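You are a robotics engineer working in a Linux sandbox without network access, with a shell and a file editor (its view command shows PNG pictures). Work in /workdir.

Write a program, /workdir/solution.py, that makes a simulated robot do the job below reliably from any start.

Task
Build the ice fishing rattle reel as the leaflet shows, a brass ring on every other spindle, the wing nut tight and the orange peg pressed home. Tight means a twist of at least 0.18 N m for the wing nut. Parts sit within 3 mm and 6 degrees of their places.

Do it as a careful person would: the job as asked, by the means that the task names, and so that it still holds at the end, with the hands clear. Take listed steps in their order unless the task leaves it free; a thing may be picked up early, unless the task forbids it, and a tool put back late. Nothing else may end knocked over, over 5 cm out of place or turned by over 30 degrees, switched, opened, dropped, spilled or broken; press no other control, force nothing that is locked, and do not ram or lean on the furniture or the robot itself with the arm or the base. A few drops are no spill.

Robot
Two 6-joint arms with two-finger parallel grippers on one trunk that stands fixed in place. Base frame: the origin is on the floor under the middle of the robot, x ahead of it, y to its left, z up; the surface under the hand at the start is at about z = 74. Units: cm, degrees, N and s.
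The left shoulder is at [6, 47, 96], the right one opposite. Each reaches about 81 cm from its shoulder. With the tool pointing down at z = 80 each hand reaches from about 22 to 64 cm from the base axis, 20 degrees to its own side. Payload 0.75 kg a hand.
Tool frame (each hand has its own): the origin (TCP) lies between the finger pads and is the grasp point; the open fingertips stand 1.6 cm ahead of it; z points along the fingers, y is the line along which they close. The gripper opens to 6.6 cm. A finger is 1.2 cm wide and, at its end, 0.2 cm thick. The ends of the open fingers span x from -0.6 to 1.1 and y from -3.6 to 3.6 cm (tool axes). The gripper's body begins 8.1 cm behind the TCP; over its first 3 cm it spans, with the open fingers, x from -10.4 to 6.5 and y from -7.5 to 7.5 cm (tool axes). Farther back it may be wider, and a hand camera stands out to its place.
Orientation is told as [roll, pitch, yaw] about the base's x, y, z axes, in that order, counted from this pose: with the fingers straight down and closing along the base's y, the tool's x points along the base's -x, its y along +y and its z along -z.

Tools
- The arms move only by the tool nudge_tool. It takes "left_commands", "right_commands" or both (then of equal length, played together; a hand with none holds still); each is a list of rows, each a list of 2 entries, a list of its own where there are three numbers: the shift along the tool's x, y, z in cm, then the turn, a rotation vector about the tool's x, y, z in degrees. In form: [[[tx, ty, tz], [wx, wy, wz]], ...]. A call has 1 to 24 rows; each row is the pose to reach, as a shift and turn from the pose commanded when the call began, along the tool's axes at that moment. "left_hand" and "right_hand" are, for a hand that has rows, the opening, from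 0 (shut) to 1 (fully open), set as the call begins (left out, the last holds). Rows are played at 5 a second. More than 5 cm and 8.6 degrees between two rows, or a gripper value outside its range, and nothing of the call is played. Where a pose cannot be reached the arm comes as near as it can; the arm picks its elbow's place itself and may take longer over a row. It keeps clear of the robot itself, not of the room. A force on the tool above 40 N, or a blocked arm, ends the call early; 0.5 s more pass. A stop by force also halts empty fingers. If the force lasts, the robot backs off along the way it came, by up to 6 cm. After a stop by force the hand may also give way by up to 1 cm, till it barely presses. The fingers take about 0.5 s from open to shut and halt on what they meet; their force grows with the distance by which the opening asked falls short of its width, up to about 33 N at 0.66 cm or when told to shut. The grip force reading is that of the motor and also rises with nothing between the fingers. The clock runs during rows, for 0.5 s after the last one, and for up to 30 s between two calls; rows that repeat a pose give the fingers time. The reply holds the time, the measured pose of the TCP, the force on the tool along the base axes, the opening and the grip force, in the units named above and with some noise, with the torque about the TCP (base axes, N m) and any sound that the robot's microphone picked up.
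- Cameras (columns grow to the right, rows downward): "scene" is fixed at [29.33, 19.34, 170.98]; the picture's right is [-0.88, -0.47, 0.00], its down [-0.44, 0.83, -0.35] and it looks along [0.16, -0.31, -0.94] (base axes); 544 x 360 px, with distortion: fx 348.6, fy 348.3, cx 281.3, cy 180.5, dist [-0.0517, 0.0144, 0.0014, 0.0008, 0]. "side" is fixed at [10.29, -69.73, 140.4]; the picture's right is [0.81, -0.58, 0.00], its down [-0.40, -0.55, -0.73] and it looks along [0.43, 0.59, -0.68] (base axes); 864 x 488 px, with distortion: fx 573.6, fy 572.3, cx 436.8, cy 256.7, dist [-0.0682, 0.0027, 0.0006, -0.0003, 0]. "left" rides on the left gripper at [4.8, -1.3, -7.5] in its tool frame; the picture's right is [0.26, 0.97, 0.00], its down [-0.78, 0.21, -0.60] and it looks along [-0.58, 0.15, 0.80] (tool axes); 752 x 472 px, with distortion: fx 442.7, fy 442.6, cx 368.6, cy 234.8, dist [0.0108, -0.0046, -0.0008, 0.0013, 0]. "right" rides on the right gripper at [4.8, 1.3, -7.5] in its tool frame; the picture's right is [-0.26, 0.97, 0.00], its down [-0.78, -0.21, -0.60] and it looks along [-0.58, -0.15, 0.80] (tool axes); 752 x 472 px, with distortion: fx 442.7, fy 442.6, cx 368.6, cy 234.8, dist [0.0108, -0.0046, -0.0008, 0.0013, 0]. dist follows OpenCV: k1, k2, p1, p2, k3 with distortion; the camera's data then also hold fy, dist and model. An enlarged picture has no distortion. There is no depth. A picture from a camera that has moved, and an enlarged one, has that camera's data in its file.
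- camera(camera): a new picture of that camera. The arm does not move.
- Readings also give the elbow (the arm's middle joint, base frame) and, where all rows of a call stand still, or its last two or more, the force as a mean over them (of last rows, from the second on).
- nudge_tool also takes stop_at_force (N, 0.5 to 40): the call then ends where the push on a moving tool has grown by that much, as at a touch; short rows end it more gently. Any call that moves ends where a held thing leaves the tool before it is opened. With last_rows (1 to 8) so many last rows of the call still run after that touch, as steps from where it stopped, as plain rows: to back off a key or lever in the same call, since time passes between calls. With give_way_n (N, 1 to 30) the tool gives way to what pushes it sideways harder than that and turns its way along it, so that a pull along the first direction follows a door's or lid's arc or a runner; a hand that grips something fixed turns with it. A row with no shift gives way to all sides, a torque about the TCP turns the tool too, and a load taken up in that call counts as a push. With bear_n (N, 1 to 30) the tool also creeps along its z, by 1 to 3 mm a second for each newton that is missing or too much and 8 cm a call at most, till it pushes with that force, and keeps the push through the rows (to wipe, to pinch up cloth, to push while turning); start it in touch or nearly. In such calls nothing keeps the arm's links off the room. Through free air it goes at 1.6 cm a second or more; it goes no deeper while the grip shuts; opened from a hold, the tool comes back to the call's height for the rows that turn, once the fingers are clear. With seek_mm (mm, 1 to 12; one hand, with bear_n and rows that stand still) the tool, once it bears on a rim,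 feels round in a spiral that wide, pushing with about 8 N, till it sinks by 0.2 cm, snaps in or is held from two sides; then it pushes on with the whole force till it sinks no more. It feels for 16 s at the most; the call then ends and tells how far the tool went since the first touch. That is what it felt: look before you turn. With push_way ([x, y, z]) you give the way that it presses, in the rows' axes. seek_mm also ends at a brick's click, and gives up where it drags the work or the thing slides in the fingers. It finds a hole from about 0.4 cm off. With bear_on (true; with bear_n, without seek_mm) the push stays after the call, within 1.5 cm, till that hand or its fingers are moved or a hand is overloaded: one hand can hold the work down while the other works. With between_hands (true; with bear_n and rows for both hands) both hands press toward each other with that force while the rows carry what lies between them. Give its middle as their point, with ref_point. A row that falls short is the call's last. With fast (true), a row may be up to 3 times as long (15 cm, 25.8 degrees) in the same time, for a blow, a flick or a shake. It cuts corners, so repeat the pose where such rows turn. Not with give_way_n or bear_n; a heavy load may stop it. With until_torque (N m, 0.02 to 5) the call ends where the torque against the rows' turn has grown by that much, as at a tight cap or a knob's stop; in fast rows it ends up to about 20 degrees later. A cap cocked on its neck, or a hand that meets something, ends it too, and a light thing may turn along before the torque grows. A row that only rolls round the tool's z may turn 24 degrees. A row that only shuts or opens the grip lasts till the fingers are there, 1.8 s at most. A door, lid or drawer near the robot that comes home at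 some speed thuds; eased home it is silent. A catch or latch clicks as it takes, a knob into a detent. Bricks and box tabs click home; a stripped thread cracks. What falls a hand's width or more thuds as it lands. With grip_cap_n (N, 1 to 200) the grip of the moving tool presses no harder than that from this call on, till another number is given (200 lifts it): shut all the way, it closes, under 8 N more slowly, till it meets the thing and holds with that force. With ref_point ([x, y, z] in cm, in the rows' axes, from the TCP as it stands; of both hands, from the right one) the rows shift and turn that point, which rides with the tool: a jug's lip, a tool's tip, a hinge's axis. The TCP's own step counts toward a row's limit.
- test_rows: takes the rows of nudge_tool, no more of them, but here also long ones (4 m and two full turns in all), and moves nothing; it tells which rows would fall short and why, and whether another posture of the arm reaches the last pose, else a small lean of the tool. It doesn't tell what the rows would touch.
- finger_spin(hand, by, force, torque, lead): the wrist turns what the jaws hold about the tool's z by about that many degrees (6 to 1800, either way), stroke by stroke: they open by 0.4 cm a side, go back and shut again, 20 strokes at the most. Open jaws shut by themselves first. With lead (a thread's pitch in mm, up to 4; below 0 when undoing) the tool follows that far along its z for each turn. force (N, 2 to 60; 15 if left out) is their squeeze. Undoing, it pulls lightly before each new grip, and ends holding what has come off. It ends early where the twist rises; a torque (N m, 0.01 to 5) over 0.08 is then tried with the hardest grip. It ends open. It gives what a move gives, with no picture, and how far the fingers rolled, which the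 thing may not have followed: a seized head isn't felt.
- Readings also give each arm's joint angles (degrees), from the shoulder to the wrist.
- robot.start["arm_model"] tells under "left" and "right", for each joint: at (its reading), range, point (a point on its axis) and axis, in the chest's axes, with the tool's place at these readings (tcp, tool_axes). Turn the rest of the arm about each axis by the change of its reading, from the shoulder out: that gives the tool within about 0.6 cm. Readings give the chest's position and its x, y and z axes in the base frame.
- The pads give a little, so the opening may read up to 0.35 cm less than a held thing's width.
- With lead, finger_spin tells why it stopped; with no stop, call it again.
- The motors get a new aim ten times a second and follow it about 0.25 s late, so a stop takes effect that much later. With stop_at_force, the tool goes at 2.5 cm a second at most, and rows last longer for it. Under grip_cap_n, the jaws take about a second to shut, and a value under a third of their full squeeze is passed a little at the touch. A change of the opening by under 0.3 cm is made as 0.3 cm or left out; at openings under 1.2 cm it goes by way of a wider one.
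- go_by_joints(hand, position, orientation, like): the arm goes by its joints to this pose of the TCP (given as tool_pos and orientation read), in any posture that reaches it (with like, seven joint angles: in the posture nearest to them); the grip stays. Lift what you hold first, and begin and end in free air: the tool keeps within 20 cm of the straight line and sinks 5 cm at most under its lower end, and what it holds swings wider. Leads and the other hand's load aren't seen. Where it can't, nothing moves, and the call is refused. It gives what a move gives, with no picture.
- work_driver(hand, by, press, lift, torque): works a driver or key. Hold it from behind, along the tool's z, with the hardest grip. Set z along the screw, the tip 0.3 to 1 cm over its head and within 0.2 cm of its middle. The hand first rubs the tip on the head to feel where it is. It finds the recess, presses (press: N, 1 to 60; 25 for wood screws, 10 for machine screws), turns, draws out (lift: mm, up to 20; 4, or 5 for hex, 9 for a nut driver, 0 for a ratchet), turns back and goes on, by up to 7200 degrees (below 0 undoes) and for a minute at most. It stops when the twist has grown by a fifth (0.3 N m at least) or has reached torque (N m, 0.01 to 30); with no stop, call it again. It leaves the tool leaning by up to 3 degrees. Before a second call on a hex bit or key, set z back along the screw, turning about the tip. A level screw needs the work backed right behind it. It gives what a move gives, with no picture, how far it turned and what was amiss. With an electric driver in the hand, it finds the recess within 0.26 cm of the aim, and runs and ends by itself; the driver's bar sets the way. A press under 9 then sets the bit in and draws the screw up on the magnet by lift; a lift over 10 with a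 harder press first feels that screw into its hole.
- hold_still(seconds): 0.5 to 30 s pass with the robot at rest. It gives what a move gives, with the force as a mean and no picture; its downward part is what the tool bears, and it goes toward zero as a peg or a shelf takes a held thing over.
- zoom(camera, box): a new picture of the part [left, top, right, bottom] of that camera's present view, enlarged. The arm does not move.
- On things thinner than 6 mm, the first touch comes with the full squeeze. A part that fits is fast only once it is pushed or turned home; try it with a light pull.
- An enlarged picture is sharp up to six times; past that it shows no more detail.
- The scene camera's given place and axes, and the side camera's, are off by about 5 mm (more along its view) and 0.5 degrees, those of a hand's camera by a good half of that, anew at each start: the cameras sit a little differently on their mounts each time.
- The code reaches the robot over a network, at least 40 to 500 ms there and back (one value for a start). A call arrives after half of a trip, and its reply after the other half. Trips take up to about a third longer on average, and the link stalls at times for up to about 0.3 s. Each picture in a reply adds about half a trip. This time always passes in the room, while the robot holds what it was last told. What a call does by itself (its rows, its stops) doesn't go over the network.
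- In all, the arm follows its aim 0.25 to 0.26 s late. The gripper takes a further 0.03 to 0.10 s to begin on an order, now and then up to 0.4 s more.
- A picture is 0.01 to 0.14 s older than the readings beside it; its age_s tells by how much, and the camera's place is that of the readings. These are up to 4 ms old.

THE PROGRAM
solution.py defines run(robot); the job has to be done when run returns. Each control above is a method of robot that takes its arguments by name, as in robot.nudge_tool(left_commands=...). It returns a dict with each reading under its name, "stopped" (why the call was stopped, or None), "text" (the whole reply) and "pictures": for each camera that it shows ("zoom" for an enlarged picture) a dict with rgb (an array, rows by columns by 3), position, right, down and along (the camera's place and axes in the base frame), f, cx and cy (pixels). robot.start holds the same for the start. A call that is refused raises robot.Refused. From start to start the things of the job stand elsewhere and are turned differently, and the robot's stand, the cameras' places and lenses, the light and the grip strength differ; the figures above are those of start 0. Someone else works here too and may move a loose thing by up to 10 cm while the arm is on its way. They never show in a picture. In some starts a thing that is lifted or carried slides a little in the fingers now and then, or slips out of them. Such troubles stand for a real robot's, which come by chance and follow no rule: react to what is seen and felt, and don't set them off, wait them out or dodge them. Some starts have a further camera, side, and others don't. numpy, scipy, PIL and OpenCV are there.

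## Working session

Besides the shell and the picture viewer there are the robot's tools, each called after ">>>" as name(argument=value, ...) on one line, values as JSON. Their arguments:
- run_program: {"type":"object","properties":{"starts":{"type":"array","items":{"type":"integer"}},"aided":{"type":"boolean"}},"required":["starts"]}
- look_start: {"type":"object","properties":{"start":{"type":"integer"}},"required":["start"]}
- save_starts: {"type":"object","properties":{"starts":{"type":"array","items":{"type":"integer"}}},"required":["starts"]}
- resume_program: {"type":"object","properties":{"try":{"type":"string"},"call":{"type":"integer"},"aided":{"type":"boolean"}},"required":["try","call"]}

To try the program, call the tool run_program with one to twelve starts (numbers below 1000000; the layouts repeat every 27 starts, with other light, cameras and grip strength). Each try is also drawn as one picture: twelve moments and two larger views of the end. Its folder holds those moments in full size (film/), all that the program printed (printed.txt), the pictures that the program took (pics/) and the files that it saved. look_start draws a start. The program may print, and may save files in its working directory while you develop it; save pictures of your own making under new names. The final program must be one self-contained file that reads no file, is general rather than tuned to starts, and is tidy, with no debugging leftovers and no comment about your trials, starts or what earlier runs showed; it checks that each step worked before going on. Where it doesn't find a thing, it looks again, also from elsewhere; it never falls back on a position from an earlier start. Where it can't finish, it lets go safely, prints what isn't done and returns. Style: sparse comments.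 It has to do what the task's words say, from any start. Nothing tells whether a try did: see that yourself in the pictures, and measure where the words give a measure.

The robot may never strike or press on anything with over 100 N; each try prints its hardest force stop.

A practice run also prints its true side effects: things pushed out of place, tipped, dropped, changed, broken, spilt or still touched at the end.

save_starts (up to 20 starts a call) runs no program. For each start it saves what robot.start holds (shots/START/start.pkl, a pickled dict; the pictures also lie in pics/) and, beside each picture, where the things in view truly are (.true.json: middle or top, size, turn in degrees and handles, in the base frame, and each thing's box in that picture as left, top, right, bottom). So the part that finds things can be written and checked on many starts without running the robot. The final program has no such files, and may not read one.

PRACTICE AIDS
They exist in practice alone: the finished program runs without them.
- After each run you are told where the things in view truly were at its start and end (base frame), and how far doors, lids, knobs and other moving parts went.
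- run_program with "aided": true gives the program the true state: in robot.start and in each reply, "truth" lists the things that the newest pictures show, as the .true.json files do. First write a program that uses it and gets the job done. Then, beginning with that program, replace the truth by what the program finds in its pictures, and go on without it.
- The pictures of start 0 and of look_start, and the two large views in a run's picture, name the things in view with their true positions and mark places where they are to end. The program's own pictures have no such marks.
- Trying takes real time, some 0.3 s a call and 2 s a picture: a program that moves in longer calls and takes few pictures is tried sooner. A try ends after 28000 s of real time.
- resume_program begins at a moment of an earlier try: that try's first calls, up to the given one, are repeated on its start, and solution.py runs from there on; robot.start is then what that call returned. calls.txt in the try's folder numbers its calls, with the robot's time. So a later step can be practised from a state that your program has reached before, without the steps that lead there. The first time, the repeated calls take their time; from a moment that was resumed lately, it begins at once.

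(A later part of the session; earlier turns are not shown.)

>>> run_program(starts=[300,301,302,303,304,305,306,307,308])

```text
start 300: the program ran to its end; ended at 1165 s after 555 calls; force stops 0; side effects: none; picture: runs/044_start300/film.png
truly, at the start (base frame, cm): reel arm middle [34.4, 7.4, 80.5], turned -88.0 degrees; nylon spacer middle [55.2, 4.8, 74.6], turned -142.0 degrees; reel disc middle [27.7, 38.8, 75.2], turned 9.0 degrees; reel disc middle [47.7, 36.6, 75.2], turned -122.0 degrees; hub sleeve middle [25.6, 26.4, 75.6], turned 149.0 degrees; cage spindle middle [48.2, -9.4, 78.5], turned -97.0 degrees; cage spindle middle [52.6, -9.9, 78.5], turned -97.0 degrees; cage spindle middle [47.7, -13.4, 78.5], turned -97.0 degrees; cage spindle middle [52.1, -13.9, 78.5], turned -97.0 degrees; cage spindle middle [47.3, -17.4, 78.5], turned -97.0 degrees; cage spindle middle [51.7, -17.9, 78.5], turned -97.0 degrees; rattle ring middle [41.1, -9.2, 74.6], turned -51.0 degrees; rattle ring middle [31.7, -34.2, 74.6], turned 173.0 degrees; rattle ring middle [46.0, 9.4, 74.6], turned -170.0 degrees; drag washer middle [25.9, -12.8, 76.2], turned -100.0 degrees; steel collar middle [25.1, -17.3, 76.2], turned -100.0 degrees
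truly, at the end (base frame, cm): reel arm middle [31.9, 0.1, 80.5], turned -88.0 degrees; nylon spacer middle [31.8, 6.0, 76.6], turned 120.0 degrees; reel disc middle [31.8, 6.0, 78.4], turned 90.0 degrees; reel disc middle [31.8, 6.0, 84.0], turned -150.0 degrees; cage spindle middle [35.6, 3.8, 80.5], turned -45.0 degrees; cage spindle middle [31.8, 1.6, 80.5], turned -77.0 degrees; cage spindle middle [35.6, 8.2, 80.5], turned -80.0 degrees; cage spindle middle [28.0, 3.8, 80.5], turned -86.0 degrees; cage spindle middle [31.8, 10.4, 80.5], turned -14.0 degrees; cage spindle middle [28.0, 8.2, 80.5], turned -59.0 degrees; rattle ring middle [31.9, 10.4, 78.8], turned -6.0 degrees; rattle ring middle [28.1, 3.8, 78.8], turned -172.0 degrees; rattle ring middle [35.7, 3.8, 78.8], turned 168.0 degrees; drag washer middle [31.8, 6.0, 85.3], turned -42.0 degrees; steel collar middle [31.8, 6.0, 85.8], turned -119.0 degrees; wing nut middle [31.8, 6.0, 87.1], turned -122.0 degrees
the spacer slipped out of the fingers; looking again
   t 532.1 heard: thud stopped in row 6 (left hand): the held thing left the tool; the commanded pose is now the measured one
the disc slipped out of the fingers; looking again
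the disc is not down on its seat; looking again
the disc is not down on its seat; looking again
the disc did not go on; looking again
  tight [0.14, 0.11, 0.18, 0.24, 0.24, 0.2, 0.2, 0.18, 0.16, 0.2, 0.18, 0.2, 0.26, 0.47, 0.51]
The rattle reel is built.  t 1165 calls 555 pics 93

start 301: the program ran to its end; ended at 976 s after 454 calls; force stops 0; side effects: none; picture: runs/044_start301/film.png
truly, at the start (base frame, cm): reel arm middle [53.5, 14.4, 80.5], turned -123.0 degrees; nylon spacer middle [28.4, 12.2, 74.6], turned 10.0 degrees; reel disc middle [38.7, 37.8, 75.2], turned -109.0 degrees; reel disc middle [54.7, 38.6, 75.2], turned -173.0 degrees; hub sleeve middle [39.5, 17.6, 75.6], turned 170.0 degrees; cage spindle middle [50.7, -7.6, 78.5], turned -90.0 degrees; cage spindle middle [55.1, -7.7, 78.5], turned -90.0 degrees; cage spindle middle [50.6, -11.6, 78.5], turned -90.0 degrees; cage spindle middle [55.0, -11.7, 78.5], turned -90.0 degrees; cage spindle middle [50.6, -15.6, 78.5], turned -90.0 degrees; cage spindle middle [55.0, -15.7, 78.5], turned -90.0 degrees; rattle ring middle [31.9, 3.0, 74.6], turned -41.0 degrees; rattle ring middle [37.5, 1.0, 74.6], turned -112.0 degrees; rattle ring middle [37.9, -11.0, 74.6], turned 40.0 degrees; drag washer middle [29.7, -5.0, 76.2], turned -109.0 degrees; steel collar middle [28.3, -9.2, 76.2], turned -109.0 degrees
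truly, at the end (base frame, cm): reel arm middle [39.6, 3.2, 80.5], turned -114.0 degrees; nylon spacer middle [42.0, 8.5, 76.6], turned -23.0 degrees; reel disc middle [42.1, 8.5, 78.4], turned 160.0 degrees; reel disc middle [42.1, 8.5, 83.9], turned 160.0 degrees; hub sleeve middle [42.1, 8.5, 81.2], turned -168.0 degrees; cage spindle middle [38.0, 10.0, 80.5], turned -76.0 degrees; cage spindle middle [38.7, 5.7, 80.5], turned -85.0 degrees; cage spindle middle [41.3, 12.8, 80.5], turned -52.0 degrees; cage spindle middle [42.9, 4.2, 80.5], turned -74.0 degrees; cage spindle middle [45.5, 11.3, 80.5], turned -38.0 degrees; cage spindle middle [46.2, 7.0, 80.5], turned -81.0 degrees; rattle ring middle [43.0, 4.2, 78.8], turned -32.0 degrees; rattle ring middle [38.1, 9.9, 78.8], turned -56.0 degrees; rattle ring middle [45.5, 11.3, 78.8], turned -22.0 degrees; drag washer middle [42.1, 8.5, 85.3], turned -102.0 degrees; steel collar middle [42.1, 8.5, 85.8], turned -43.0 degrees
  tight [0.18, 0.06, 0.2, 0.2, 0.23, 0.1, 0.12, 0.14, 0.12, 0.17, 0.13, 0.19, 0.17, 0.18, 0.2, 0.18, 0.2, 0.16, 0.2, 0.18, 0.22, 0.21, 0.23, 0.22, 0.2
The rattle reel is built.  t 976 calls 454 pics 80

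start 302: the program ran to its end; ended at 1332 s after 588 calls; force stops 0; side effects: none; picture: runs/044_start302/film.png
truly, at the start (base frame, cm): reel arm middle [49.7, 9.7, 80.5], turned -43.0 degrees; nylon spacer middle [36.7, 35.1, 74.6], turned 117.0 degrees; reel disc middle [49.0, 32.4, 75.2], turned 88.0 degrees; reel disc middle [63.0, 38.0, 75.2], turned -2.0 degrees; hub sleeve middle [65.8, 23.2, 75.6], turned -168.0 degrees; cage spindle middle [56.2, -8.8, 78.5], turned -99.0 degrees; cage spindle middle [60.5, -9.6, 78.5], turned -99.0 degrees; cage spindle middle [55.5, -12.8, 78.5], turned -99.0 degrees; cage spindle middle [59.9, -13.5, 78.5], turned -99.0 degrees; cage spindle middle [54.9, -16.7, 78.5], turned -99.0 degrees; cage spindle middle [59.2, -17.4, 78.5], turned -99.0 degrees; rattle ring middle [66.9, -15.4, 74.6], turned -94.0 degrees; rattle ring middle [30.7, -4.8, 74.6], turned 166.0 degrees; rattle ring middle [47.1, -7.9, 74.6], turned 6.0 degrees; drag washer middle [39.0, -9.0, 76.2], turned -102.0 degrees; steel collar middle [38.1, -13.4, 76.2], turned -102.0 degrees
truly, at the end (base frame, cm): reel arm middle [36.6, 4.2, 80.5], turned -34.0 degrees; nylon spacer middle [31.8, 7.5, 76.6], turned -82.0 degrees; reel disc middle [31.8, 7.5, 78.4], turned 35.0 degrees; reel disc middle [31.8, 7.5, 84.0], turned -85.0 degrees; hub sleeve middle [31.8, 7.6, 81.2], turned 107.0 degrees; cage spindle middle [27.9, 9.4, 80.5], turned -74.0 degrees; cage spindle middle [28.2, 5.0, 80.5], turned -45.0 degrees; cage spindle middle [31.5, 11.9, 80.5], turned -8.0 degrees; cage spindle middle [32.2, 3.1, 80.5], turned -56.0 degrees; cage spindle middle [35.5, 10.0, 80.5], turned -42.0 degrees; cage spindle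 middle [35.8, 5.6, 80.5], turned 5.0 degrees; rattle ring middle [28.3, 4.9, 78.8], turned -11.0 degrees; rattle ring middle [31.4, 12.0, 78.8], turned 153.0 degrees; rattle ring middle [35.8, 5.7, 78.8], turned 102.0 degrees; drag washer middle [31.8, 7.5, 85.3], turned -112.0 degrees; steel collar middle [31.8, 7.5, 85.8], turned 83.0 degrees
  tight [0.09, 0.0, 0.16, 0.2, 0.22, 0.18, 0.23, 0.29, 0.31, 0.39, 0.37, 0.42, 0.49]
the reel is not where it was; looking again
the peg is not where it was; looking again
the peg is not where it was; looking again
the peg is not where it was; looking again
the peg is not where it was; looking again
the peg is not where it was; looking again
Stopped: too many attempts have failed. Not done: peg  t 1331 calls 588 pics 88

start 303: the program ran to its end; ended at 643 s after 336 calls; force stops 0; side effects: none; picture: runs/044_start303/film.png
truly, at the start (base frame, cm): reel arm middle [36.6, 3.5, 80.5], turned -94.0 degrees; nylon spacer middle [49.2, 1.9, 74.6], turned -76.0 degrees; reel disc middle [31.2, 26.0, 75.2], turned -142.0 degrees; reel disc middle [48.1, 23.6, 75.2], turned 92.0 degrees; hub sleeve middle [24.9, 3.6, 75.6], turned -100.0 degrees; cage spindle middle [37.5, -19.8, 78.5], turned -114.0 degrees; cage spindle middle [41.5, -21.6, 78.5], turned -114.0 degrees; cage spindle middle [35.8, -23.4, 78.5], turned -114.0 degrees; cage spindle middle [39.8, -25.2, 78.5], turned -114.0 degrees; cage spindle middle [34.2, -27.0, 78.5], turned -114.0 degrees; cage spindle middle [38.2, -28.9, 78.5], turned -114.0 degrees; rattle ring middle [51.6, 11.0, 74.6], turned -90.0 degrees; rattle ring middle [51.0, -4.2, 74.6], turned 2.0 degrees; rattle ring middle [52.8, -22.0, 74.6], turned 128.0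 degrees; drag washer middle [22.9, -14.4, 76.2], turned -65.0 degrees; steel collar middle [24.8, -18.4, 76.2], turned -65.0 degrees
truly, at the end (base frame, cm): reel arm middle [36.6, 3.7, 80.5], turned -94.0 degrees; nylon spacer middle [37.0, 9.5, 76.6], turned -141.0 degrees; reel disc middle [37.0, 9.5, 78.4], turned -91.0 degrees; reel disc middle [37.0, 9.5, 84.0], turned 89.0 degrees; hub sleeve middle [37.0, 9.5, 81.2], turned -40.0 degrees; cage spindle middle [33.2, 7.3, 80.5], turned -120.0 degrees; cage spindle middle [37.0, 5.1, 80.5], turned -122.0 degrees; cage spindle middle [33.3, 11.7, 80.5], turned -13.0 degrees; cage spindle middle [40.8, 7.2, 80.5], turned -120.0 degrees; cage spindle middle [37.1, 13.9, 80.5], turned 11.0 degrees; cage spindle middle [40.8, 11.6, 80.5], turned 151.0 degrees; rattle ring middle [40.9, 11.5, 78.8], turned 164.0 degrees; rattle ring middle [33.3, 11.7, 78.8], turned 47.0 degrees; rattle ring middle [37.0, 5.0, 78.8], turned -170.0 degrees; drag washer middle [37.0, 9.5, 85.4], turned -154.0 degrees; steel collar middle [37.0, 9.5, 85.8], turned -124.0 degrees
there is no way to put the wing nut on; looking again
there is no way to put the wing nut on; looking again
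there is no way to put the wing nut on; looking again
there is no way to put the wing nut on; looking again
there is no way to put the wing nut on; looking again
there is no way to put the wing nut on; looking again
Stopped: too many attempts have failed. Not done: wing nut, peg  t 600 calls 336 pics 57

start 304: the program ran to its end; ended at 771 s after 383 calls; force stops 0; side effects: none; picture: runs/044_start304/film.png
truly, at the start (base frame, cm): reel arm middle [47.4, 13.6, 80.5], turned -65.0 degrees; nylon spacer middle [22.5, 9.4, 74.6], turned -77.0 degrees; reel disc middle [27.8, 33.8, 75.2], turned 14.0 degrees; reel disc middle [48.2, 42.6, 75.2], turned -10.0 degrees; hub sleeve middle [32.7, -7.3, 75.6], turned 103.0 degrees; cage spindle middle [36.2, -14.6, 78.5], turned -89.0 degrees; cage spindle middle [40.6, -14.5, 78.5], turned -89.0 degrees; cage spindle middle [36.3, -18.6, 78.5], turned -89.0 degrees; cage spindle middle [40.7, -18.5, 78.5], turned -89.0 degrees; cage spindle middle [36.3, -22.6, 78.5], turned -89.0 degrees; cage spindle middle [40.7, -22.5, 78.5], turned -89.0 degrees; rattle ring middle [25.2, 19.4, 74.6], turned -157.0 degrees; rattle ring middle [47.1, -11.3, 74.6], turned 27.0 degrees; rattle ring middle [28.3, -1.7, 74.6], turned 72.0 degrees; drag washer middle [25.8, -8.7, 76.2], turned -89.0 degrees; steel collar middle [25.8, -13.2, 76.2], turned -89.0 degrees
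truly, at the end (base frame, cm): reel arm middle [37.9, 2.0, 80.5], turned -59.0 degrees; reel disc middle [34.9, 7.0, 78.4], turned 108.0 degrees; reel disc middle [48.2, 42.6, 75.2], turned -10.0 degrees; hub sleeve middle [34.9, 7.0, 81.2], turned 136.0 degrees; cage spindle middle [30.6, 7.9, 80.5], turned -72.0 degrees; cage spindle middle [31.9, 3.7, 80.5], turned -72.0 degrees; cage spindle middle [33.5, 11.2, 80.5], turned 35.0 degrees; cage spindle middle [36.2, 2.8, 80.5], turned -40.0 degrees; cage spindle middle [37.9, 10.3, 80.5], turned -39.0 degrees; cage spindle middle [39.2, 6.1, 80.5], turned -72.0 degrees; rattle ring middle [39.2, 6.1, 78.8], turned -170.0 degrees; rattle ring middle [32.0, 3.7, 78.8], turned 30.0 degrees; rattle ring middle [33.5, 11.2, 78.8], turned -45.0 degrees; drag washer middle [25.8, -8.7, 76.2], turned -89.0 degrees; steel collar middle [25.8, -13.2, 76.2], turned -89.0 degrees; wing nut middle [54.7, -16.8, 75.0], turned 59.0 degrees
the spacer did not go on; looking again
the disc is not where it was; looking again
the disc is not where it was; looking again
the disc is not where it was; looking again
the disc is not where it was; looking again
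the disc is not where it was; looking again
the disc is not where it was; looking again
Stopped: too many attempts have failed. Not done: disc, washer, collar, wing nut, peg  t 768 calls 383 pics 71

start 305: the program ran to its end; ended at 907 s after 428 calls; force stops 0; side effects: none; picture: runs/044_start305/film.png
truly, at the start (base frame, cm): reel arm middle [40.2, 5.5, 80.5], turned -90.0 degrees; nylon spacer middle [26.8, 12.4, 74.6], turned -106.0 degrees; reel disc middle [35.9, 27.8, 75.2], turned -69.0 degrees; reel disc middle [53.5, 19.4, 75.2], turned 88.0 degrees; hub sleeve middle [26.0, -3.9, 75.6], turned 133.0 degrees; cage spindle middle [49.8, -19.3, 78.5], turned -104.0 degrees; cage spindle middle [54.1, -20.4, 78.5], turned -104.0 degrees; cage spindle middle [48.8, -23.2, 78.5], turned -104.0 degrees; cage spindle middle [53.1, -24.3, 78.5], turned -104.0 degrees; cage spindle middle [47.8, -27.1, 78.5], turned -104.0 degrees; cage spindle middle [52.1, -28.2, 78.5], turned -104.0 degrees; rattle ring middle [41.3, -31.9, 74.6], turned -149.0 degrees; rattle ring middle [59.0, -4.9, 74.6], turned 168.0 degrees; rattle ring middle [36.1, -33.7, 74.6], turned 115.0 degrees; drag washer middle [30.4, -10.0, 76.2], turned -94.0 degrees; steel collar middle [30.1, -14.5, 76.2], turned -94.0 degrees
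truly, at the end (base frame, cm): reel arm middle [37.0, -1.2, 80.5], turned -72.0 degrees; nylon spacer middle [35.2, 4.4, 76.6], turned -73.0 degrees; reel disc middle [35.3, 4.4, 84.0], turned -118.0 degrees; reel disc middle [35.2, 4.4, 78.4], turned 62.0 degrees; hub sleeve middle [35.2, 4.4, 81.2], turned -161.0 degrees; cage spindle middle [37.6, 0.6, 80.5], turned -75.0 degrees; cage spindle middle [33.2, 0.5, 80.5], turned -75.0 degrees; cage spindle middle [39.6, 4.5, 80.5], turned -81.0 degrees; cage spindle middle [30.9, 4.3, 80.5], turned -74.0 degrees; cage spindle middle [37.3, 8.3, 80.5], turned -107.0 degrees; cage spindle middle [33.0, 8.1, 80.5], turned -131.0 degrees; rattle ring middle [33.0, 8.2, 78.8], turned -117.0 degrees; rattle ring middle [39.7, 4.6, 78.8], turned -144.0 degrees; rattle ring middle [33.3, 0.6, 78.8], turned 102.0 degrees; drag washer middle [35.2, 4.4, 85.4], turned -106.0 degrees; steel collar middle [35.3, 4.4, 85.8], turned -103.0 degrees
the peg is not where it was; looking again
  tight [0.1, 0.12, 0.17, 0.2, 0.22, 0.25, 0.28, 0.26, 0.27, 0.33, 0.4, 0.5]
The rattle reel is built.  t 907 calls 428 pics 83

start 306: the program ran to its end; ended at 1033 s after 494 calls; force stops 0; side effects: none; picture: runs/044_start306/film.png
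truly, at the start (base frame, cm): reel arm middle [50.9, 9.7, 80.5], turned -71.0 degrees; nylon spacer middle [27.6, 10.4, 74.6], turned 12.0 degrees; reel disc middle [30.2, 35.3, 75.2], turned -93.0 degrees; reel disc middle [60.6, 42.7, 75.2], turned 26.0 degrees; hub sleeve middle [49.4, 25.5, 75.6], turned 1.0 degrees; cage spindle middle [50.6, -9.6, 78.5], turned -80.0 degrees; cage spindle middle [55.0, -8.9, 78.5], turned -80.0 degrees; cage spindle middle [51.3, -13.6, 78.5], turned -80.0 degrees; cage spindle middle [55.6, -12.8, 78.5], turned -80.0 degrees; cage spindle middle [52.0, -17.5, 78.5], turned -80.0 degrees; cage spindle middle [56.3, -16.8, 78.5], turned -80.0 degrees; rattle ring middle [30.9, 1.5, 74.6], turned 127.0 degrees; rattle ring middle [66.4, -24.9, 74.6], turned -17.0 degrees; rattle ring middle [43.0, -32.9, 74.6], turned 136.0 degrees; drag washer middle [32.3, -12.5, 76.2], turned -89.0 degrees; steel collar middle [32.3, -17.0, 76.2], turned -89.0 degrees
truly, at the end (base frame, cm): reel arm middle [34.3, -0.7, 80.5], turned -5.0 degrees; nylon spacer middle [28.5, -0.1, 76.6], turned 17.0 degrees; reel disc middle [28.5, -0.1, 78.4], turned -109.0 degrees; reel disc middle [28.5, -0.1, 83.9], turned -50.0 degrees; hub sleeve middle [28.5, -0.1, 81.2], turned -49.0 degrees; cage spindle middle [25.7, 3.3, 80.5], turned 8.0 degrees; cage spindle middle [27.0, -4.2, 80.5], turned -72.0 degrees; cage spindle middle [32.8, 0.7, 80.5], turned -111.0 degrees; cage spindle middle [24.2, -0.9, 80.5], turned -43.0 degrees; cage spindle middle [30.0, 4.1, 80.5], turned -30.0 degrees; cage spindle middle [31.3, -3.4, 80.5], turned -36.0 degrees; rattle ring middle [24.2, -0.8, 78.8], turned -172.0 degrees; rattle ring middle [29.9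, 4.2, 78.8], turned 55.0 degrees; rattle ring middle [31.4, -3.3, 78.8], turned -167.0 degrees; drag washer middle [28.5, -0.1, 85.3], turned -160.0 degrees; steel collar middle [28.5, -0.1, 85.8], turned -130.0 degrees
the disc slipped out of the fingers; looking again
  not tight [0.09, 0.04, 0.16, 0.17, 0.19, 0.22, 0.23, 0.23, 0.13, 0.12, 0.14, 0.1, 0.13, 0.12, 0.15, 0.14, 0.16, 0.17, 0.18, 0.15, 0.17, 0.21, 0.16, 
  tight [0.07, 0.05, 0.18, 0.2, 0.26, 0.5, 0.71]
   t 927.9 heard: thud stopped in row 7 (left hand): the held thing left the tool; the commanded pose is now the measured one
the peg slipped out of the fingers; looking again
The rattle reel is built.  t 1033 calls 494 pics 82

start 307: the program ran to its end; ended at 834 s after 446 calls; force stops 0; side effects: none; picture: runs/044_start307/film.png
truly, at the start (base frame, cm): reel arm middle [43.6, 17.0, 80.5], turned 107.0 degrees; nylon spacer middle [27.1, 14.8, 74.6], turned -21.0 degrees; reel disc middle [33.8, 40.4, 75.2], turned -97.0 degrees; reel disc middle [52.7, 45.1, 75.2], turned -162.0 degrees; hub sleeve middle [61.1, 21.8, 75.6], turned -115.0 degrees; cage spindle middle [50.3, -5.7, 78.5], turned -85.0 degrees; cage spindle middle [54.7, -5.3, 78.5], turned -85.0 degrees; cage spindle middle [50.6, -9.7, 78.5], turned -85.0 degrees; cage spindle middle [55.0, -9.3, 78.5], turned -85.0 degrees; cage spindle middle [50.9, -13.7, 78.5], turned -85.0 degrees; cage spindle middle [55.3, -13.3, 78.5], turned -85.0 degrees; rattle ring middle [22.6, -12.6, 74.6], turned -121.0 degrees; rattle ring middle [26.8, -24.6, 74.6], turned -53.0 degrees; rattle ring middle [55.3, 4.1, 74.6], turned 69.0 degrees; drag washer middle [37.0, -9.0, 76.2], turned -98.0 degrees; steel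 collar middle [36.4, -13.5, 76.2], turned -98.0 degrees
truly, at the end (base frame, cm): reel arm middle [33.2, -0.2, 80.5], turned 18.0 degrees; nylon spacer middle [27.7, -1.9, 76.6], turned 32.0 degrees; reel disc middle [27.6, -1.9, 78.4], turned -149.0 degrees; reel disc middle [27.6, -2.0, 84.0], turned 151.0 degrees; hub sleeve middle [27.7, -1.9, 81.2], turned -172.0 degrees; cage spindle middle [31.5, -4.1, 80.5], turned -45.0 degrees; cage spindle middle [27.7, -6.3, 80.5], turned -14.0 degrees; cage spindle middle [31.4, 0.3, 80.5], turned -92.0 degrees; cage spindle middle [23.9, -4.2, 80.5], turned -29.0 degrees; cage spindle middle [27.5, 2.5, 80.5], turned -28.0 degrees; cage spindle middle [23.8, 0.2, 80.5], turned 31.0 degrees; rattle ring middle [27.5, 2.6, 78.8], turned 9.0 degrees; rattle ring middle [23.7, -4.2, 78.8], turned -20.0 degrees; drag washer middle [27.7, -1.9, 85.4], turned -162.0 degrees; steel collar middle [43.3, -30.1, 74.2], turned 166.0 degrees; wing nut middle [60.1, 8.1, 75.0], turned 177.0 degrees
the fingers did not close on the sleeve; looking again
the collar did not go on; looking again
the collar is not where it was; looking again
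the collar is not where it was; looking again
the collar is not held as it was; looking again
the fingers did not get to the collar; looking again
the fingers did not get to the collar; looking again
Stopped: too many attempts have failed. Not done: collar, wing nut, peg  t 830 calls 446 pics 74

start 308: the program ran to its end; ended at 599 s after 286 calls; force stops 0; side effects: none; picture: runs/044_start308/film.png
truly, at the start (base frame, cm): reel arm middle [43.0, 24.1, 80.5], turned -90.0 degrees; nylon spacer middle [30.7, 15.2, 74.6], turned 79.0 degrees; reel disc middle [40.4, 55.7, 75.2], turned 3.0 degrees; reel disc middle [57.2, 28.9, 75.2], turned -175.0 degrees; hub sleeve middle [32.6, 28.5, 75.6], turned 65.0 degrees; cage spindle middle [52.5, 5.2, 78.5], turned -126.0 degrees; cage spindle middle [56.1, 2.6, 78.5], turned -126.0 degrees; cage spindle middle [50.1, 2.0, 78.5], turned -126.0 degrees; cage spindle middle [53.7, -0.6, 78.5], turned -126.0 degrees; cage spindle middle [47.8, -1.2, 78.5], turned -126.0 degrees; cage spindle middle [51.3, -3.8, 78.5], turned -126.0 degrees; rattle ring middle [53.5, 14.9, 74.6], turned -39.0 degrees; rattle ring middle [37.6, -2.1, 74.6], turned -91.0 degrees; rattle ring middle [31.0, -14.9, 74.6], turned -50.0 degrees; drag washer middle [25.8, 6.3, 76.2], turned -74.0 degrees; steel collar middle [27.0, 2.0, 76.2], turned -74.0 degrees
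truly, at the end (base frame, cm): reel arm middle [37.5, 2.8, 80.5], turned -102.0 degrees; nylon spacer middle [38.7, 8.5, 76.6], turned 141.0 degrees; reel disc middle [38.7, 8.5, 84.0], turned -75.0 degrees; reel disc middle [38.7, 8.5, 78.4], turned 165.0 degrees; hub sleeve middle [38.7, 8.5, 81.2], turned -23.0 degrees; cage spindle middle [39.8, 4.2, 80.5], turned -45.0 degrees; cage spindle middle [35.6, 5.4, 80.5], turned -73.0 degrees; cage spindle middle [42.9, 7.4, 80.5], turned -90.0 degrees; cage spindle middle [34.4, 9.6, 80.5], turned -132.0 degrees; cage spindle middle [41.8, 11.6, 80.5], turned -164.0 degrees; cage spindle middle [37.6, 12.7, 80.5], turned -91.0 degrees; rattle ring middle [37.7, 12.7, 78.8], turned -85.0 degrees; rattle ring middle [35.6, 5.5, 78.8], turned -47.0 degrees; rattle ring middle [42.8, 7.3, 78.8], turned -124.0 degrees; drag washer middle [25.8, 6.3, 76.2], turned -74.0 degrees; steel collar middle [27.0, 2.0, 76.2], turned -74.0 degrees
there is no way to put the washer on; looking again
there is no way to put the washer on; looking again
there is no way to put the washer on; looking again
there is no way to put the washer on; looking again
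there is no way to put the washer on; looking again
there is no way to put the washer on; looking again
Stopped: too many attempts have failed. Not done: washer, collar, wing nut, peg  t 539 calls 286 pics 53
```

```bash
cd /workdir/runs && for s in 302 304; do echo "#### $s"; grep -v -E "^\s+(lower|land|gripped|stroke)" 044_start$s/log.txt | tail -n 32 | cut -c1-170; done
```

```text
#### 302
the peg is not where it was; looking again
  [-] MISS peg share 0.32 odd 4.8
STOCK lost: ['peg']
  [-] seen peg share 0.54 odd 0.0 [-0.   -0.    0.05] [-0.11  0.   -0.  ]
SHIFT peg (46,-15) r tilt 90 w 1.6 drop 0 cost 1.0 to [ 46.36 -14.  ]
  [83] MISS peg share 0.05 odd 2.5
  [83] MISS peg share 0.14 odd 8.7
  [84] MISS peg share 0.03 odd 0.7
  [84] MISS peg share 0.10 odd 1.3
the peg is not where it was; looking again
  [-] MISS peg share 0.34 odd 3.1
STOCK lost: ['peg']
  [-] seen peg share 0.53 odd 0.0 [0.   0.   0.04] [0. 0. 0.]
SHIFT peg (46,-15) r tilt 90 w 1.6 drop 0 cost 2.2 to [ 46.36 -14.  ]
  [85] MISS peg share 0.05 odd 1.5
  [85] MISS peg share 0.16 odd 8.4
  [86] MISS peg share 0.03 odd 0.2
  [86] MISS peg share 0.13 odd 1.4
the peg is not where it was; looking again
  [-] MISS peg share 0.32 odd 2.9
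STOCK lost: ['peg']
  [-] seen peg share 0.52 odd 0.0 [-0.    0.    0.02] [ 0.04 -0.    0.  ]
MOUNT peg (51,-18) r tilt -46 w 1.6 drop 0 cost 4.1
  [87] MISS peg share 0.20 odd 12.1
  [87] MISS peg share 0.21 odd 2.8
  [88] MISS peg share 0.05 odd 4.4
  [88] MISS peg share 0.16 odd 5.0
the peg is not where it was; looking again
  [-] MISS peg share 0.35 odd 12.3
STOCK lost: ['peg']
  [-] seen peg share 0.52 odd 0.0 [-0.   -0.01  0.02] [-0.11  0.    0.  ]
Stopped: too many attempts have failed. Not done: peg
#### 304
  [63] MISS disc share 0.42 odd 0.4
the disc is not where it was; looking again
STOCK lost: []
MOUNT disc (48,43) l tilt 10 w 3 drop 0 cost 0.4
  [64] MISS disc share 0.43 odd 0.9
  [64] MISS disc share 0.41 odd 0.5
  [65] MISS disc share 0.37 odd 1.3
  [65] MISS disc share 0.41 odd 0.3
the disc is not where it was; looking again
STOCK lost: []
MOUNT disc (48,43) l tilt 0 w 3 drop 0 cost 0.4
  [66] MISS disc share 0.40 odd 1.0
  [66] MISS disc share 0.41 odd 0.1
  [67] MISS disc share 0.36 odd 1.3
  [67] MISS disc share 0.43 odd 0.6
the disc is not where it was; looking again
STOCK lost: []
MOUNT disc (48,43) l tilt 0 w 3 drop 0 cost 0.5
  [68] MISS disc share 0.46 odd 3.9
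  [68] MISS disc share 0.44 odd 0.5
  [69] MISS disc share 0.37 odd 1.6
  [69] MISS disc share 0.41 odd 0.3
the disc is not where it was; looking again
STOCK lost: []
MOUNT disc (48,43) l tilt 0 w 3 drop 0 cost 0.5
  [70] MISS disc share 0.50 odd 6.2
  [70] MISS disc share 0.48 odd 0.7
  [71] MISS disc share 0.37 odd 1.8
  [71] MISS disc share 0.42 odd 0.6
the disc is not where it was; looking again
STOCK lost: []
Stopped: too many attempts have failed. Not done: disc, washer, collar, wing nut, peg
```

```bash
cd /workdir && cat mont.py && ls runs/044_start302 | grep -v -E "^(see|ck_|pre)" && grep -n -E "^==|looking|SHIFT|MOUNT peg|STOCK" runs/044_start302/log.txt | tail -n 32 | head -n 16 | cut -c1-150; python mont.py v/a.jpg 3 0.6 runs/044_start304/see06{4,5,8}.jpg runs/044_start302/see08{0,1,2}.jpg
```

```text
import sys
from PIL import Image
def mont(files,out,cols=2,scale=1.0):
    ims=[Image.open(f).convert('RGB') if isinstance(f,str) else Image.fromarray(f) for f in files]
    ims=[i.resize((int(i.width*scale),int(i.height*scale)),Image.LANCZOS) for i in ims]
    w=max(i.width for i in ims);h=max(i.height for i in ims)
    rows=(len(ims)+cols-1)//cols
    M=Image.new('RGB',(w*cols,h*rows))
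    for k,i in enumerate(ims): M.paste(i,((k%cols)*w,(k//cols)*h))
    M.save(out)
if __name__=='__main__':
    mont(sys.argv[4:],sys.argv[1],int(sys.argv[2]),float(sys.argv[3]))
LOG.pkl
calls.txt
film
film.png
log.txt
over1.jpg
over1.pkl
over2.jpg
over2.pkl
over3.jpg
over3.pkl
over4.jpg
over4.pkl
over5.jpg
over5.pkl
over6.jpg
over6.pkl
over7.jpg
over7.pkl
pics
printed.txt
solution.py
51:== call 111 t 277 pic 25 mount spindle
61:== call 129 t 320 pic 29 mount spindle
71:== call 147 t 362 pic 33 mount spindle
79:== call 159 t 389 pic 36 mount spindle
88:== call 172 t 418 pic 39 mount spindle
96:== call 184 t 446 pic 42 mount ring
106:== call 198 t 478 pic 45 mount ring
119:== call 213 t 513 pic 48 mount ring
136:== call 235 t 557 pic 52 mount disc
148:== call 253 t 603 pic 56 mount washer
157:== call 268 t 638 pic 59 mount collar
165:== call 282 t 673 pic 62 mount wing nut
174:== call 297 t 706 pic 66 screw_down wing nut
211:== call 381 t 893 pic 73 mount peg
212:MOUNT peg (51,-17) r tilt 54 w 1.6 drop 0 cost 6.1
223:the reel is not where it was; looking again
```

View /workdir/v/a.jpg

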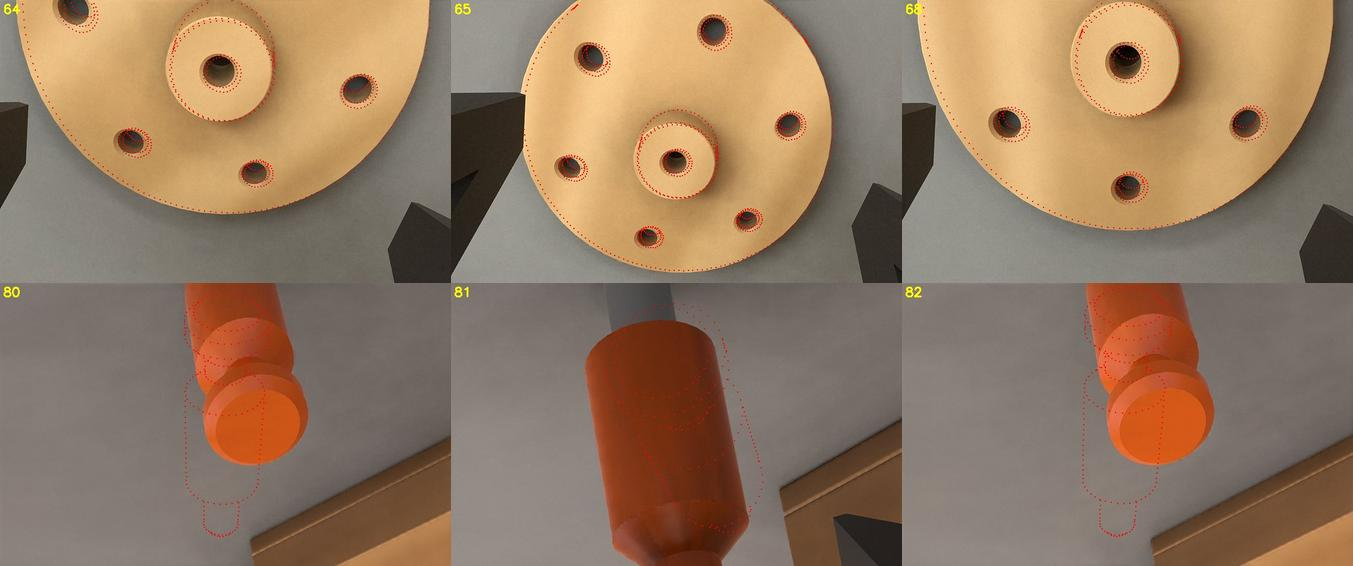

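```bash
cd /workdir && sed -n 211,224p runs/044_start302/log.txt | cut -c1-150; echo; grep -v -E "^\s+(lower|land|gripped|stroke)" runs/044_start307/log.txt | sed -n '/mount collar/,$p' | head -n 40 | cut -c1-150; echo;  grep -B14 "spacer did not" runs/044_start304/log.txt | cut -c1-150; python mont.py v/a.jpg 3 0.6 runs/044_start302/see07{6,7,8}.jpg
```

```text
== call 381 t 893 pic 73 mount peg
MOUNT peg (51,-17) r tilt 54 w 1.6 drop 0 cost 6.1
  land [ 0.13  0.01 -0.05]
  gripped peg 1.45 [-0.05  0.05  0.12]
  lower 1.90 [ 0.22  0.1  -0.25]
  lower 3.10 [ 0.41  0.06 -0.09]
  lower 1.90 [ 0.24 -0.01  0.01]
  lower 3.10 [ 0.02 -0.02 -0.2 ]
  lower 1.90 [ 0.15  0.02 -0.  ]
  lower 0.55 [0.18 0.2  0.83]
  enter peg 0 0.83
  lower 3.00 [-0.03 -0.01 -0.15]
the reel is not where it was; looking again
STOCK lost: ['peg']

== call 259 t 573 pic 56 mount collar
MOUNT collar (36,-14) r tilt 10 w 2.2 drop 0.7 cost 3.2
  enter collar 0 0.58
  [59] seen collar share 0.90 odd 21.3 [ 0.04  0.01 -0.  ] [  0.16 -11.95   0.03]
  enter collar 1 0.56
  enter collar 2 0.76
  [63] seen collar share 0.79 odd 18.2 [0.08 0.28 0.17] [-0.08 -0.7   0.2 ]
  enter collar 3 0.8
  enter collar 4 0.77
the collar did not go on; looking again
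   t 674.1 right hand out of reach, approached as far as the arm can: row 22 (row 22: joint 6 at its end (1 is at the shoulder); short by 2.6 cm and 0
   t 675.1 right hand out of reach, approached as far as the arm can: row 1 (row 1: joint 6 at its end (1 is at the shoulder); short by 1.4 cm and 0.0
STOCK lost: []
MOUNT collar (44,-29) r tilt 10 w 2.2 drop 0.7 cost 0.6
   t 683.0 right hand out of reach, approached as far as the arm can: row 3 (row 3: joint 6 at its end (1 is at the shoulder); short by 1.4 cm and 0.0
  [66] MISS collar share 0.12 odd 10.5
   t 685.4 right hand out of reach, approached as far as the arm can: row 2 (row 2: joint 6 at its end (1 is at the shoulder); short by 0.8 cm and 1.0
the collar is not where it was; looking again
   t 689.3 right hand out of reach, approached as far as the arm can: row 3 (row 3: joint 6 at its end (1 is at the shoulder); short by 0.9 cm and 2.0
STOCK lost: []
MOUNT collar (44,-29) r tilt 10 w 2.2 drop 0.7 cost 0.6
   t 696.6 right hand out of reach, approached as far as the arm can: row 2 (row 2: joint 6 at its end (1 is at the shoulder); short by 0.6 cm and 3.0
   t 699.4 right hand out of reach, approached as far as the arm can: row 4 (row 4: joint 4, 6 at its end (1 is at the shoulder); short by 0.7 cm and 
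the collar is not where it was; looking again
   t 703.2 right hand out of reach, approached as far as the arm can: row 3 (row 3: joint 4, 6 at its end (1 is at the shoulder); short by 2.2 cm and 
STOCK lost: []
MOUNT collar (44,-29) r tilt 10 w 2.2 drop 0.7 cost 0.6
  [67] MISS collar share 0.00 odd 0.0
  [67] MISS collar share 0.50 odd 1.8
   t 716.0 right hand out of reach, approached as far as the arm can: row 9 (row 9: joint 4 at its end (1 is at the shoulder); short by 0.2 cm and 4.0
  [68] MISS collar share 0.13 odd 4.3
   t 729.4 right hand out of reach, approached as far as the arm can: row 13 (row 13: joint 4 at its end (1 is at the shoulder); short by 1.2 cm and 3
  [69] MISS disc share 0.13 odd 0.9
  [69] MISS reel arm share 0.49 odd 5.2
  [69] MISS reel arm share 0.49 odd 5.2
   t 735.1 right hand out of reach, approached as far as the arm can: row 13 (row 13: joint 4 at its end (1 is at the shoulder); short by 0.6 cm and 2
   t 738.8 right hand out of reach, approached as far as the arm can: row 6 (row 6: joint 4, 6 at its end (1 is at the shoulder); short by 0.8 cm and 
   t 741.7 right hand out of reach, approached as far as the arm can: row 11 (row 11: joint 4, 6 at its end (1 is at the shoulder); short by 0.7 cm an
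   t 743.5 right hand out of reach, approached as far as the arm can: row 1 (row 1: joint 4, 6 at its end (1 is at the shoulder); short by 0.4 cm and 
   t 746.0 right hand out of reach, approached as far as the arm can: row 9 (row 9: joint 4, 6 at its end (1 is at the shoulder); short by 0.7 cm and 

  enter spacer 1 0.82
  lower 12.60 [-0.12  0.01 -0.2 ]
  lower 11.50 [ 0.1  -0.03  0.01]
  lower 10.15 [0.2  0.08 0.88]
  enter spacer 2 0.88
  lower 12.60 [-0.01 -0.03 -0.29]
  lower 11.50 [ 0.09 -0.01  0.05]
  lower 10.15 [0.19 0.08 0.87]
  enter spacer 3 0.87
  lower 12.60 [-0.04 -0.1  -0.19]
  lower 11.50 [ 0.08  0.   -0.02]
  lower 10.15 [0.17 0.15 0.97]
  enter spacer 4 0.97
  lower 12.60 [ 0.06  0.01 -0.13]
the spacer did not go on; looking again
```

View /workdir/v/a.jpg

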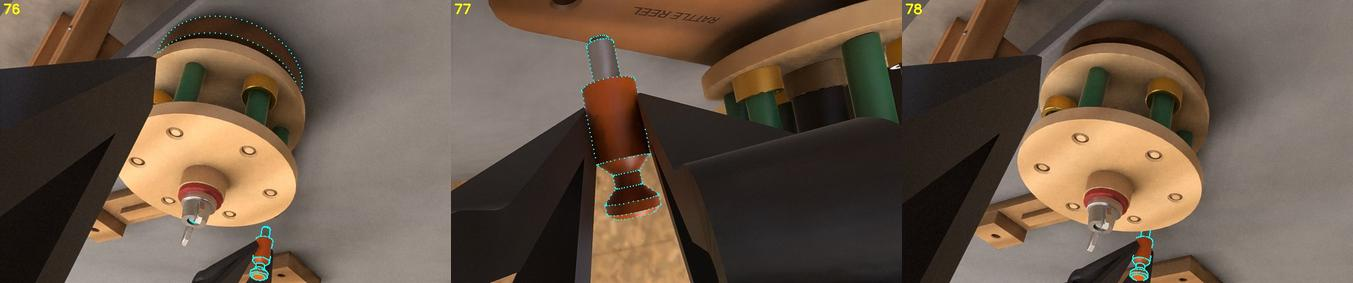

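```bash
cd /workdir && grep -B60 "spacer did not" runs/044_start304/log.txt | grep -E "==|MOUNT|enter|seen|MISS|grip" | cut -c1-150; grep -A12 "spacer did not" runs/044_start304/log.txt | cut -c1-130;  grep -A22 "mount collar" runs/044_start307/log.txt | cut -c1-130; python mont.py v/a.jpg 3 0.6 runs/044_start304/see0{09,11,12}.jpg runs/044_start307/see0{58,59,62}.jpg
```

```text
== call 13 t 10 pic 2 calibrate 
== call 23 t 54 pic 6 settle_reel 
  gripped spacer 2.02 [-0.05  0.27  0.1 ]
  gripped reel arm 0.72 [0.11 0.08 0.1 ]
== call 52 t 136 pic 11 mount 
MOUNT spacer (47,-34) r tilt 35 w 2.2 drop 1 cost 1.8
  gripped spacer 2.09 [-0.1  -0.06  0.01]
  enter spacer 0 0.9
  enter spacer 1 0.82
  enter spacer 2 0.88
  enter spacer 3 0.87
  enter spacer 4 0.97
the spacer did not go on; looking again
STOCK lost: []
MOUNT spacer (48,-34) r tilt 35 w 2.2 drop 1 cost 1.8
  land [-0.01  0.01  0.06]
  gripped spacer 2.05 [ 0.01 -0.01 -0.06]
  lower 11.50 [0.07 0.05 0.06]
  lower 10.15 [-0.09  0.03  0.03]
  enter spacer 0 0.03
  lower 2.40 [-0.12  0.07  0.03]
  lower 1.00 [-0.04  0.08  0.04]
  seated spacer [ 0.01 -0.01  0.05] [ 0.25  0.36 -0.  ]
== call 129 t 299 pic 24 mount disc
MOUNT disc (27,34) l tilt 20 w 3 drop 1.2 cost 1.4
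== call 259 t 573 pic 56 mount collar
MOUNT collar (36,-14) r tilt 10 w 2.2 drop 0.7 cost 3.2
  land [-0.04 -0.    0.05]
  gripped collar 2.08 [-0.01  0.04 -0.05]
  lower 1.90 [0.05 0.05 0.1 ]
  lower 0.65 [0.07 0.11 0.58]
  enter collar 0 0.58
  lower 3.00 [ 0.04  0.   -0.12]
  [59] seen collar share 0.90 odd 21.3 [ 0.04  0.01 -0.  ] [  0.16 -11.95   0.03]
  lower 1.90 [-0.03  0.01 -0.18]
  lower 0.65 [0.05 0.11 0.56]
  enter collar 1 0.56
  lower 3.00 [ 0.07 -0.01 -0.1 ]
  lower 1.90 [0.01 0.05 0.06]
  lower 0.65 [0.08 0.23 0.76]
  enter collar 2 0.76
  lower 3.00 [ 0.02  0.07 -0.11]
  [63] seen collar share 0.79 odd 18.2 [0.08 0.28 0.17] [-0.08 -0.7   0.2 ]
  lower 1.90 [-0.08 -0.02 -0.01]
  lower 0.65 [0.07 0.33 0.8 ]
  enter collar 3 0.8
  lower 3.00 [-0.04  0.08 -0.04]
  lower 1.90 [-0.06  0.13  0.03]
```

View /workdir/v/a.jpg

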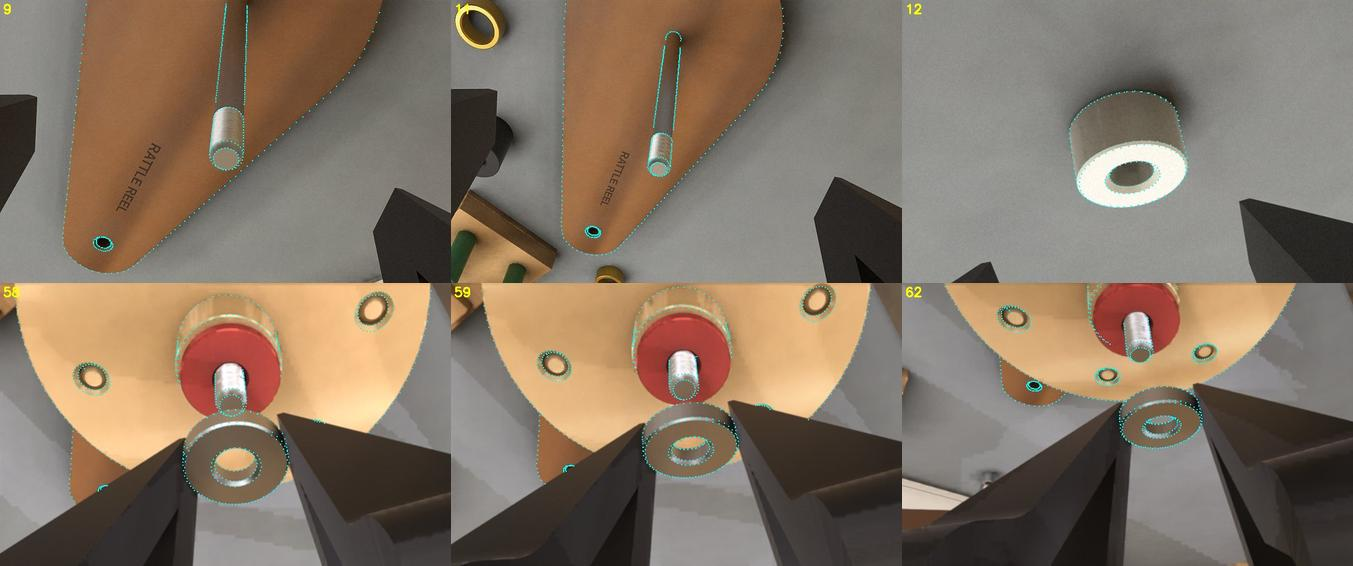

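```bash
cd /workdir && python mont.py v/a.jpg 2 0.85 runs/044_start304/see0{13,15,16,23}.jpg; grep -A12 "MOUNT spacer (47" runs/044_start304/log.txt | cut -c1-100
```

```text
MOUNT spacer (47,-34) r tilt 35 w 2.2 drop 1 cost 1.8
  land [-0.1  -0.06 -0.01]
  gripped spacer 2.09 [-0.1  -0.06  0.01]
  lower 11.50 [-0.    0.04  0.14]
  lower 10.15 [0.22 0.23 0.9 ]
  enter spacer 0 0.9
  lower 12.60 [-0.08 -0.02 -0.26]
  lower 11.50 [0.04 0.05 0.04]
  lower 10.15 [0.14 0.15 0.82]
  enter spacer 1 0.82
  lower 12.60 [-0.12  0.01 -0.2 ]
  lower 11.50 [ 0.1  -0.03  0.01]
  lower 10.15 [0.2  0.08 0.88]
```

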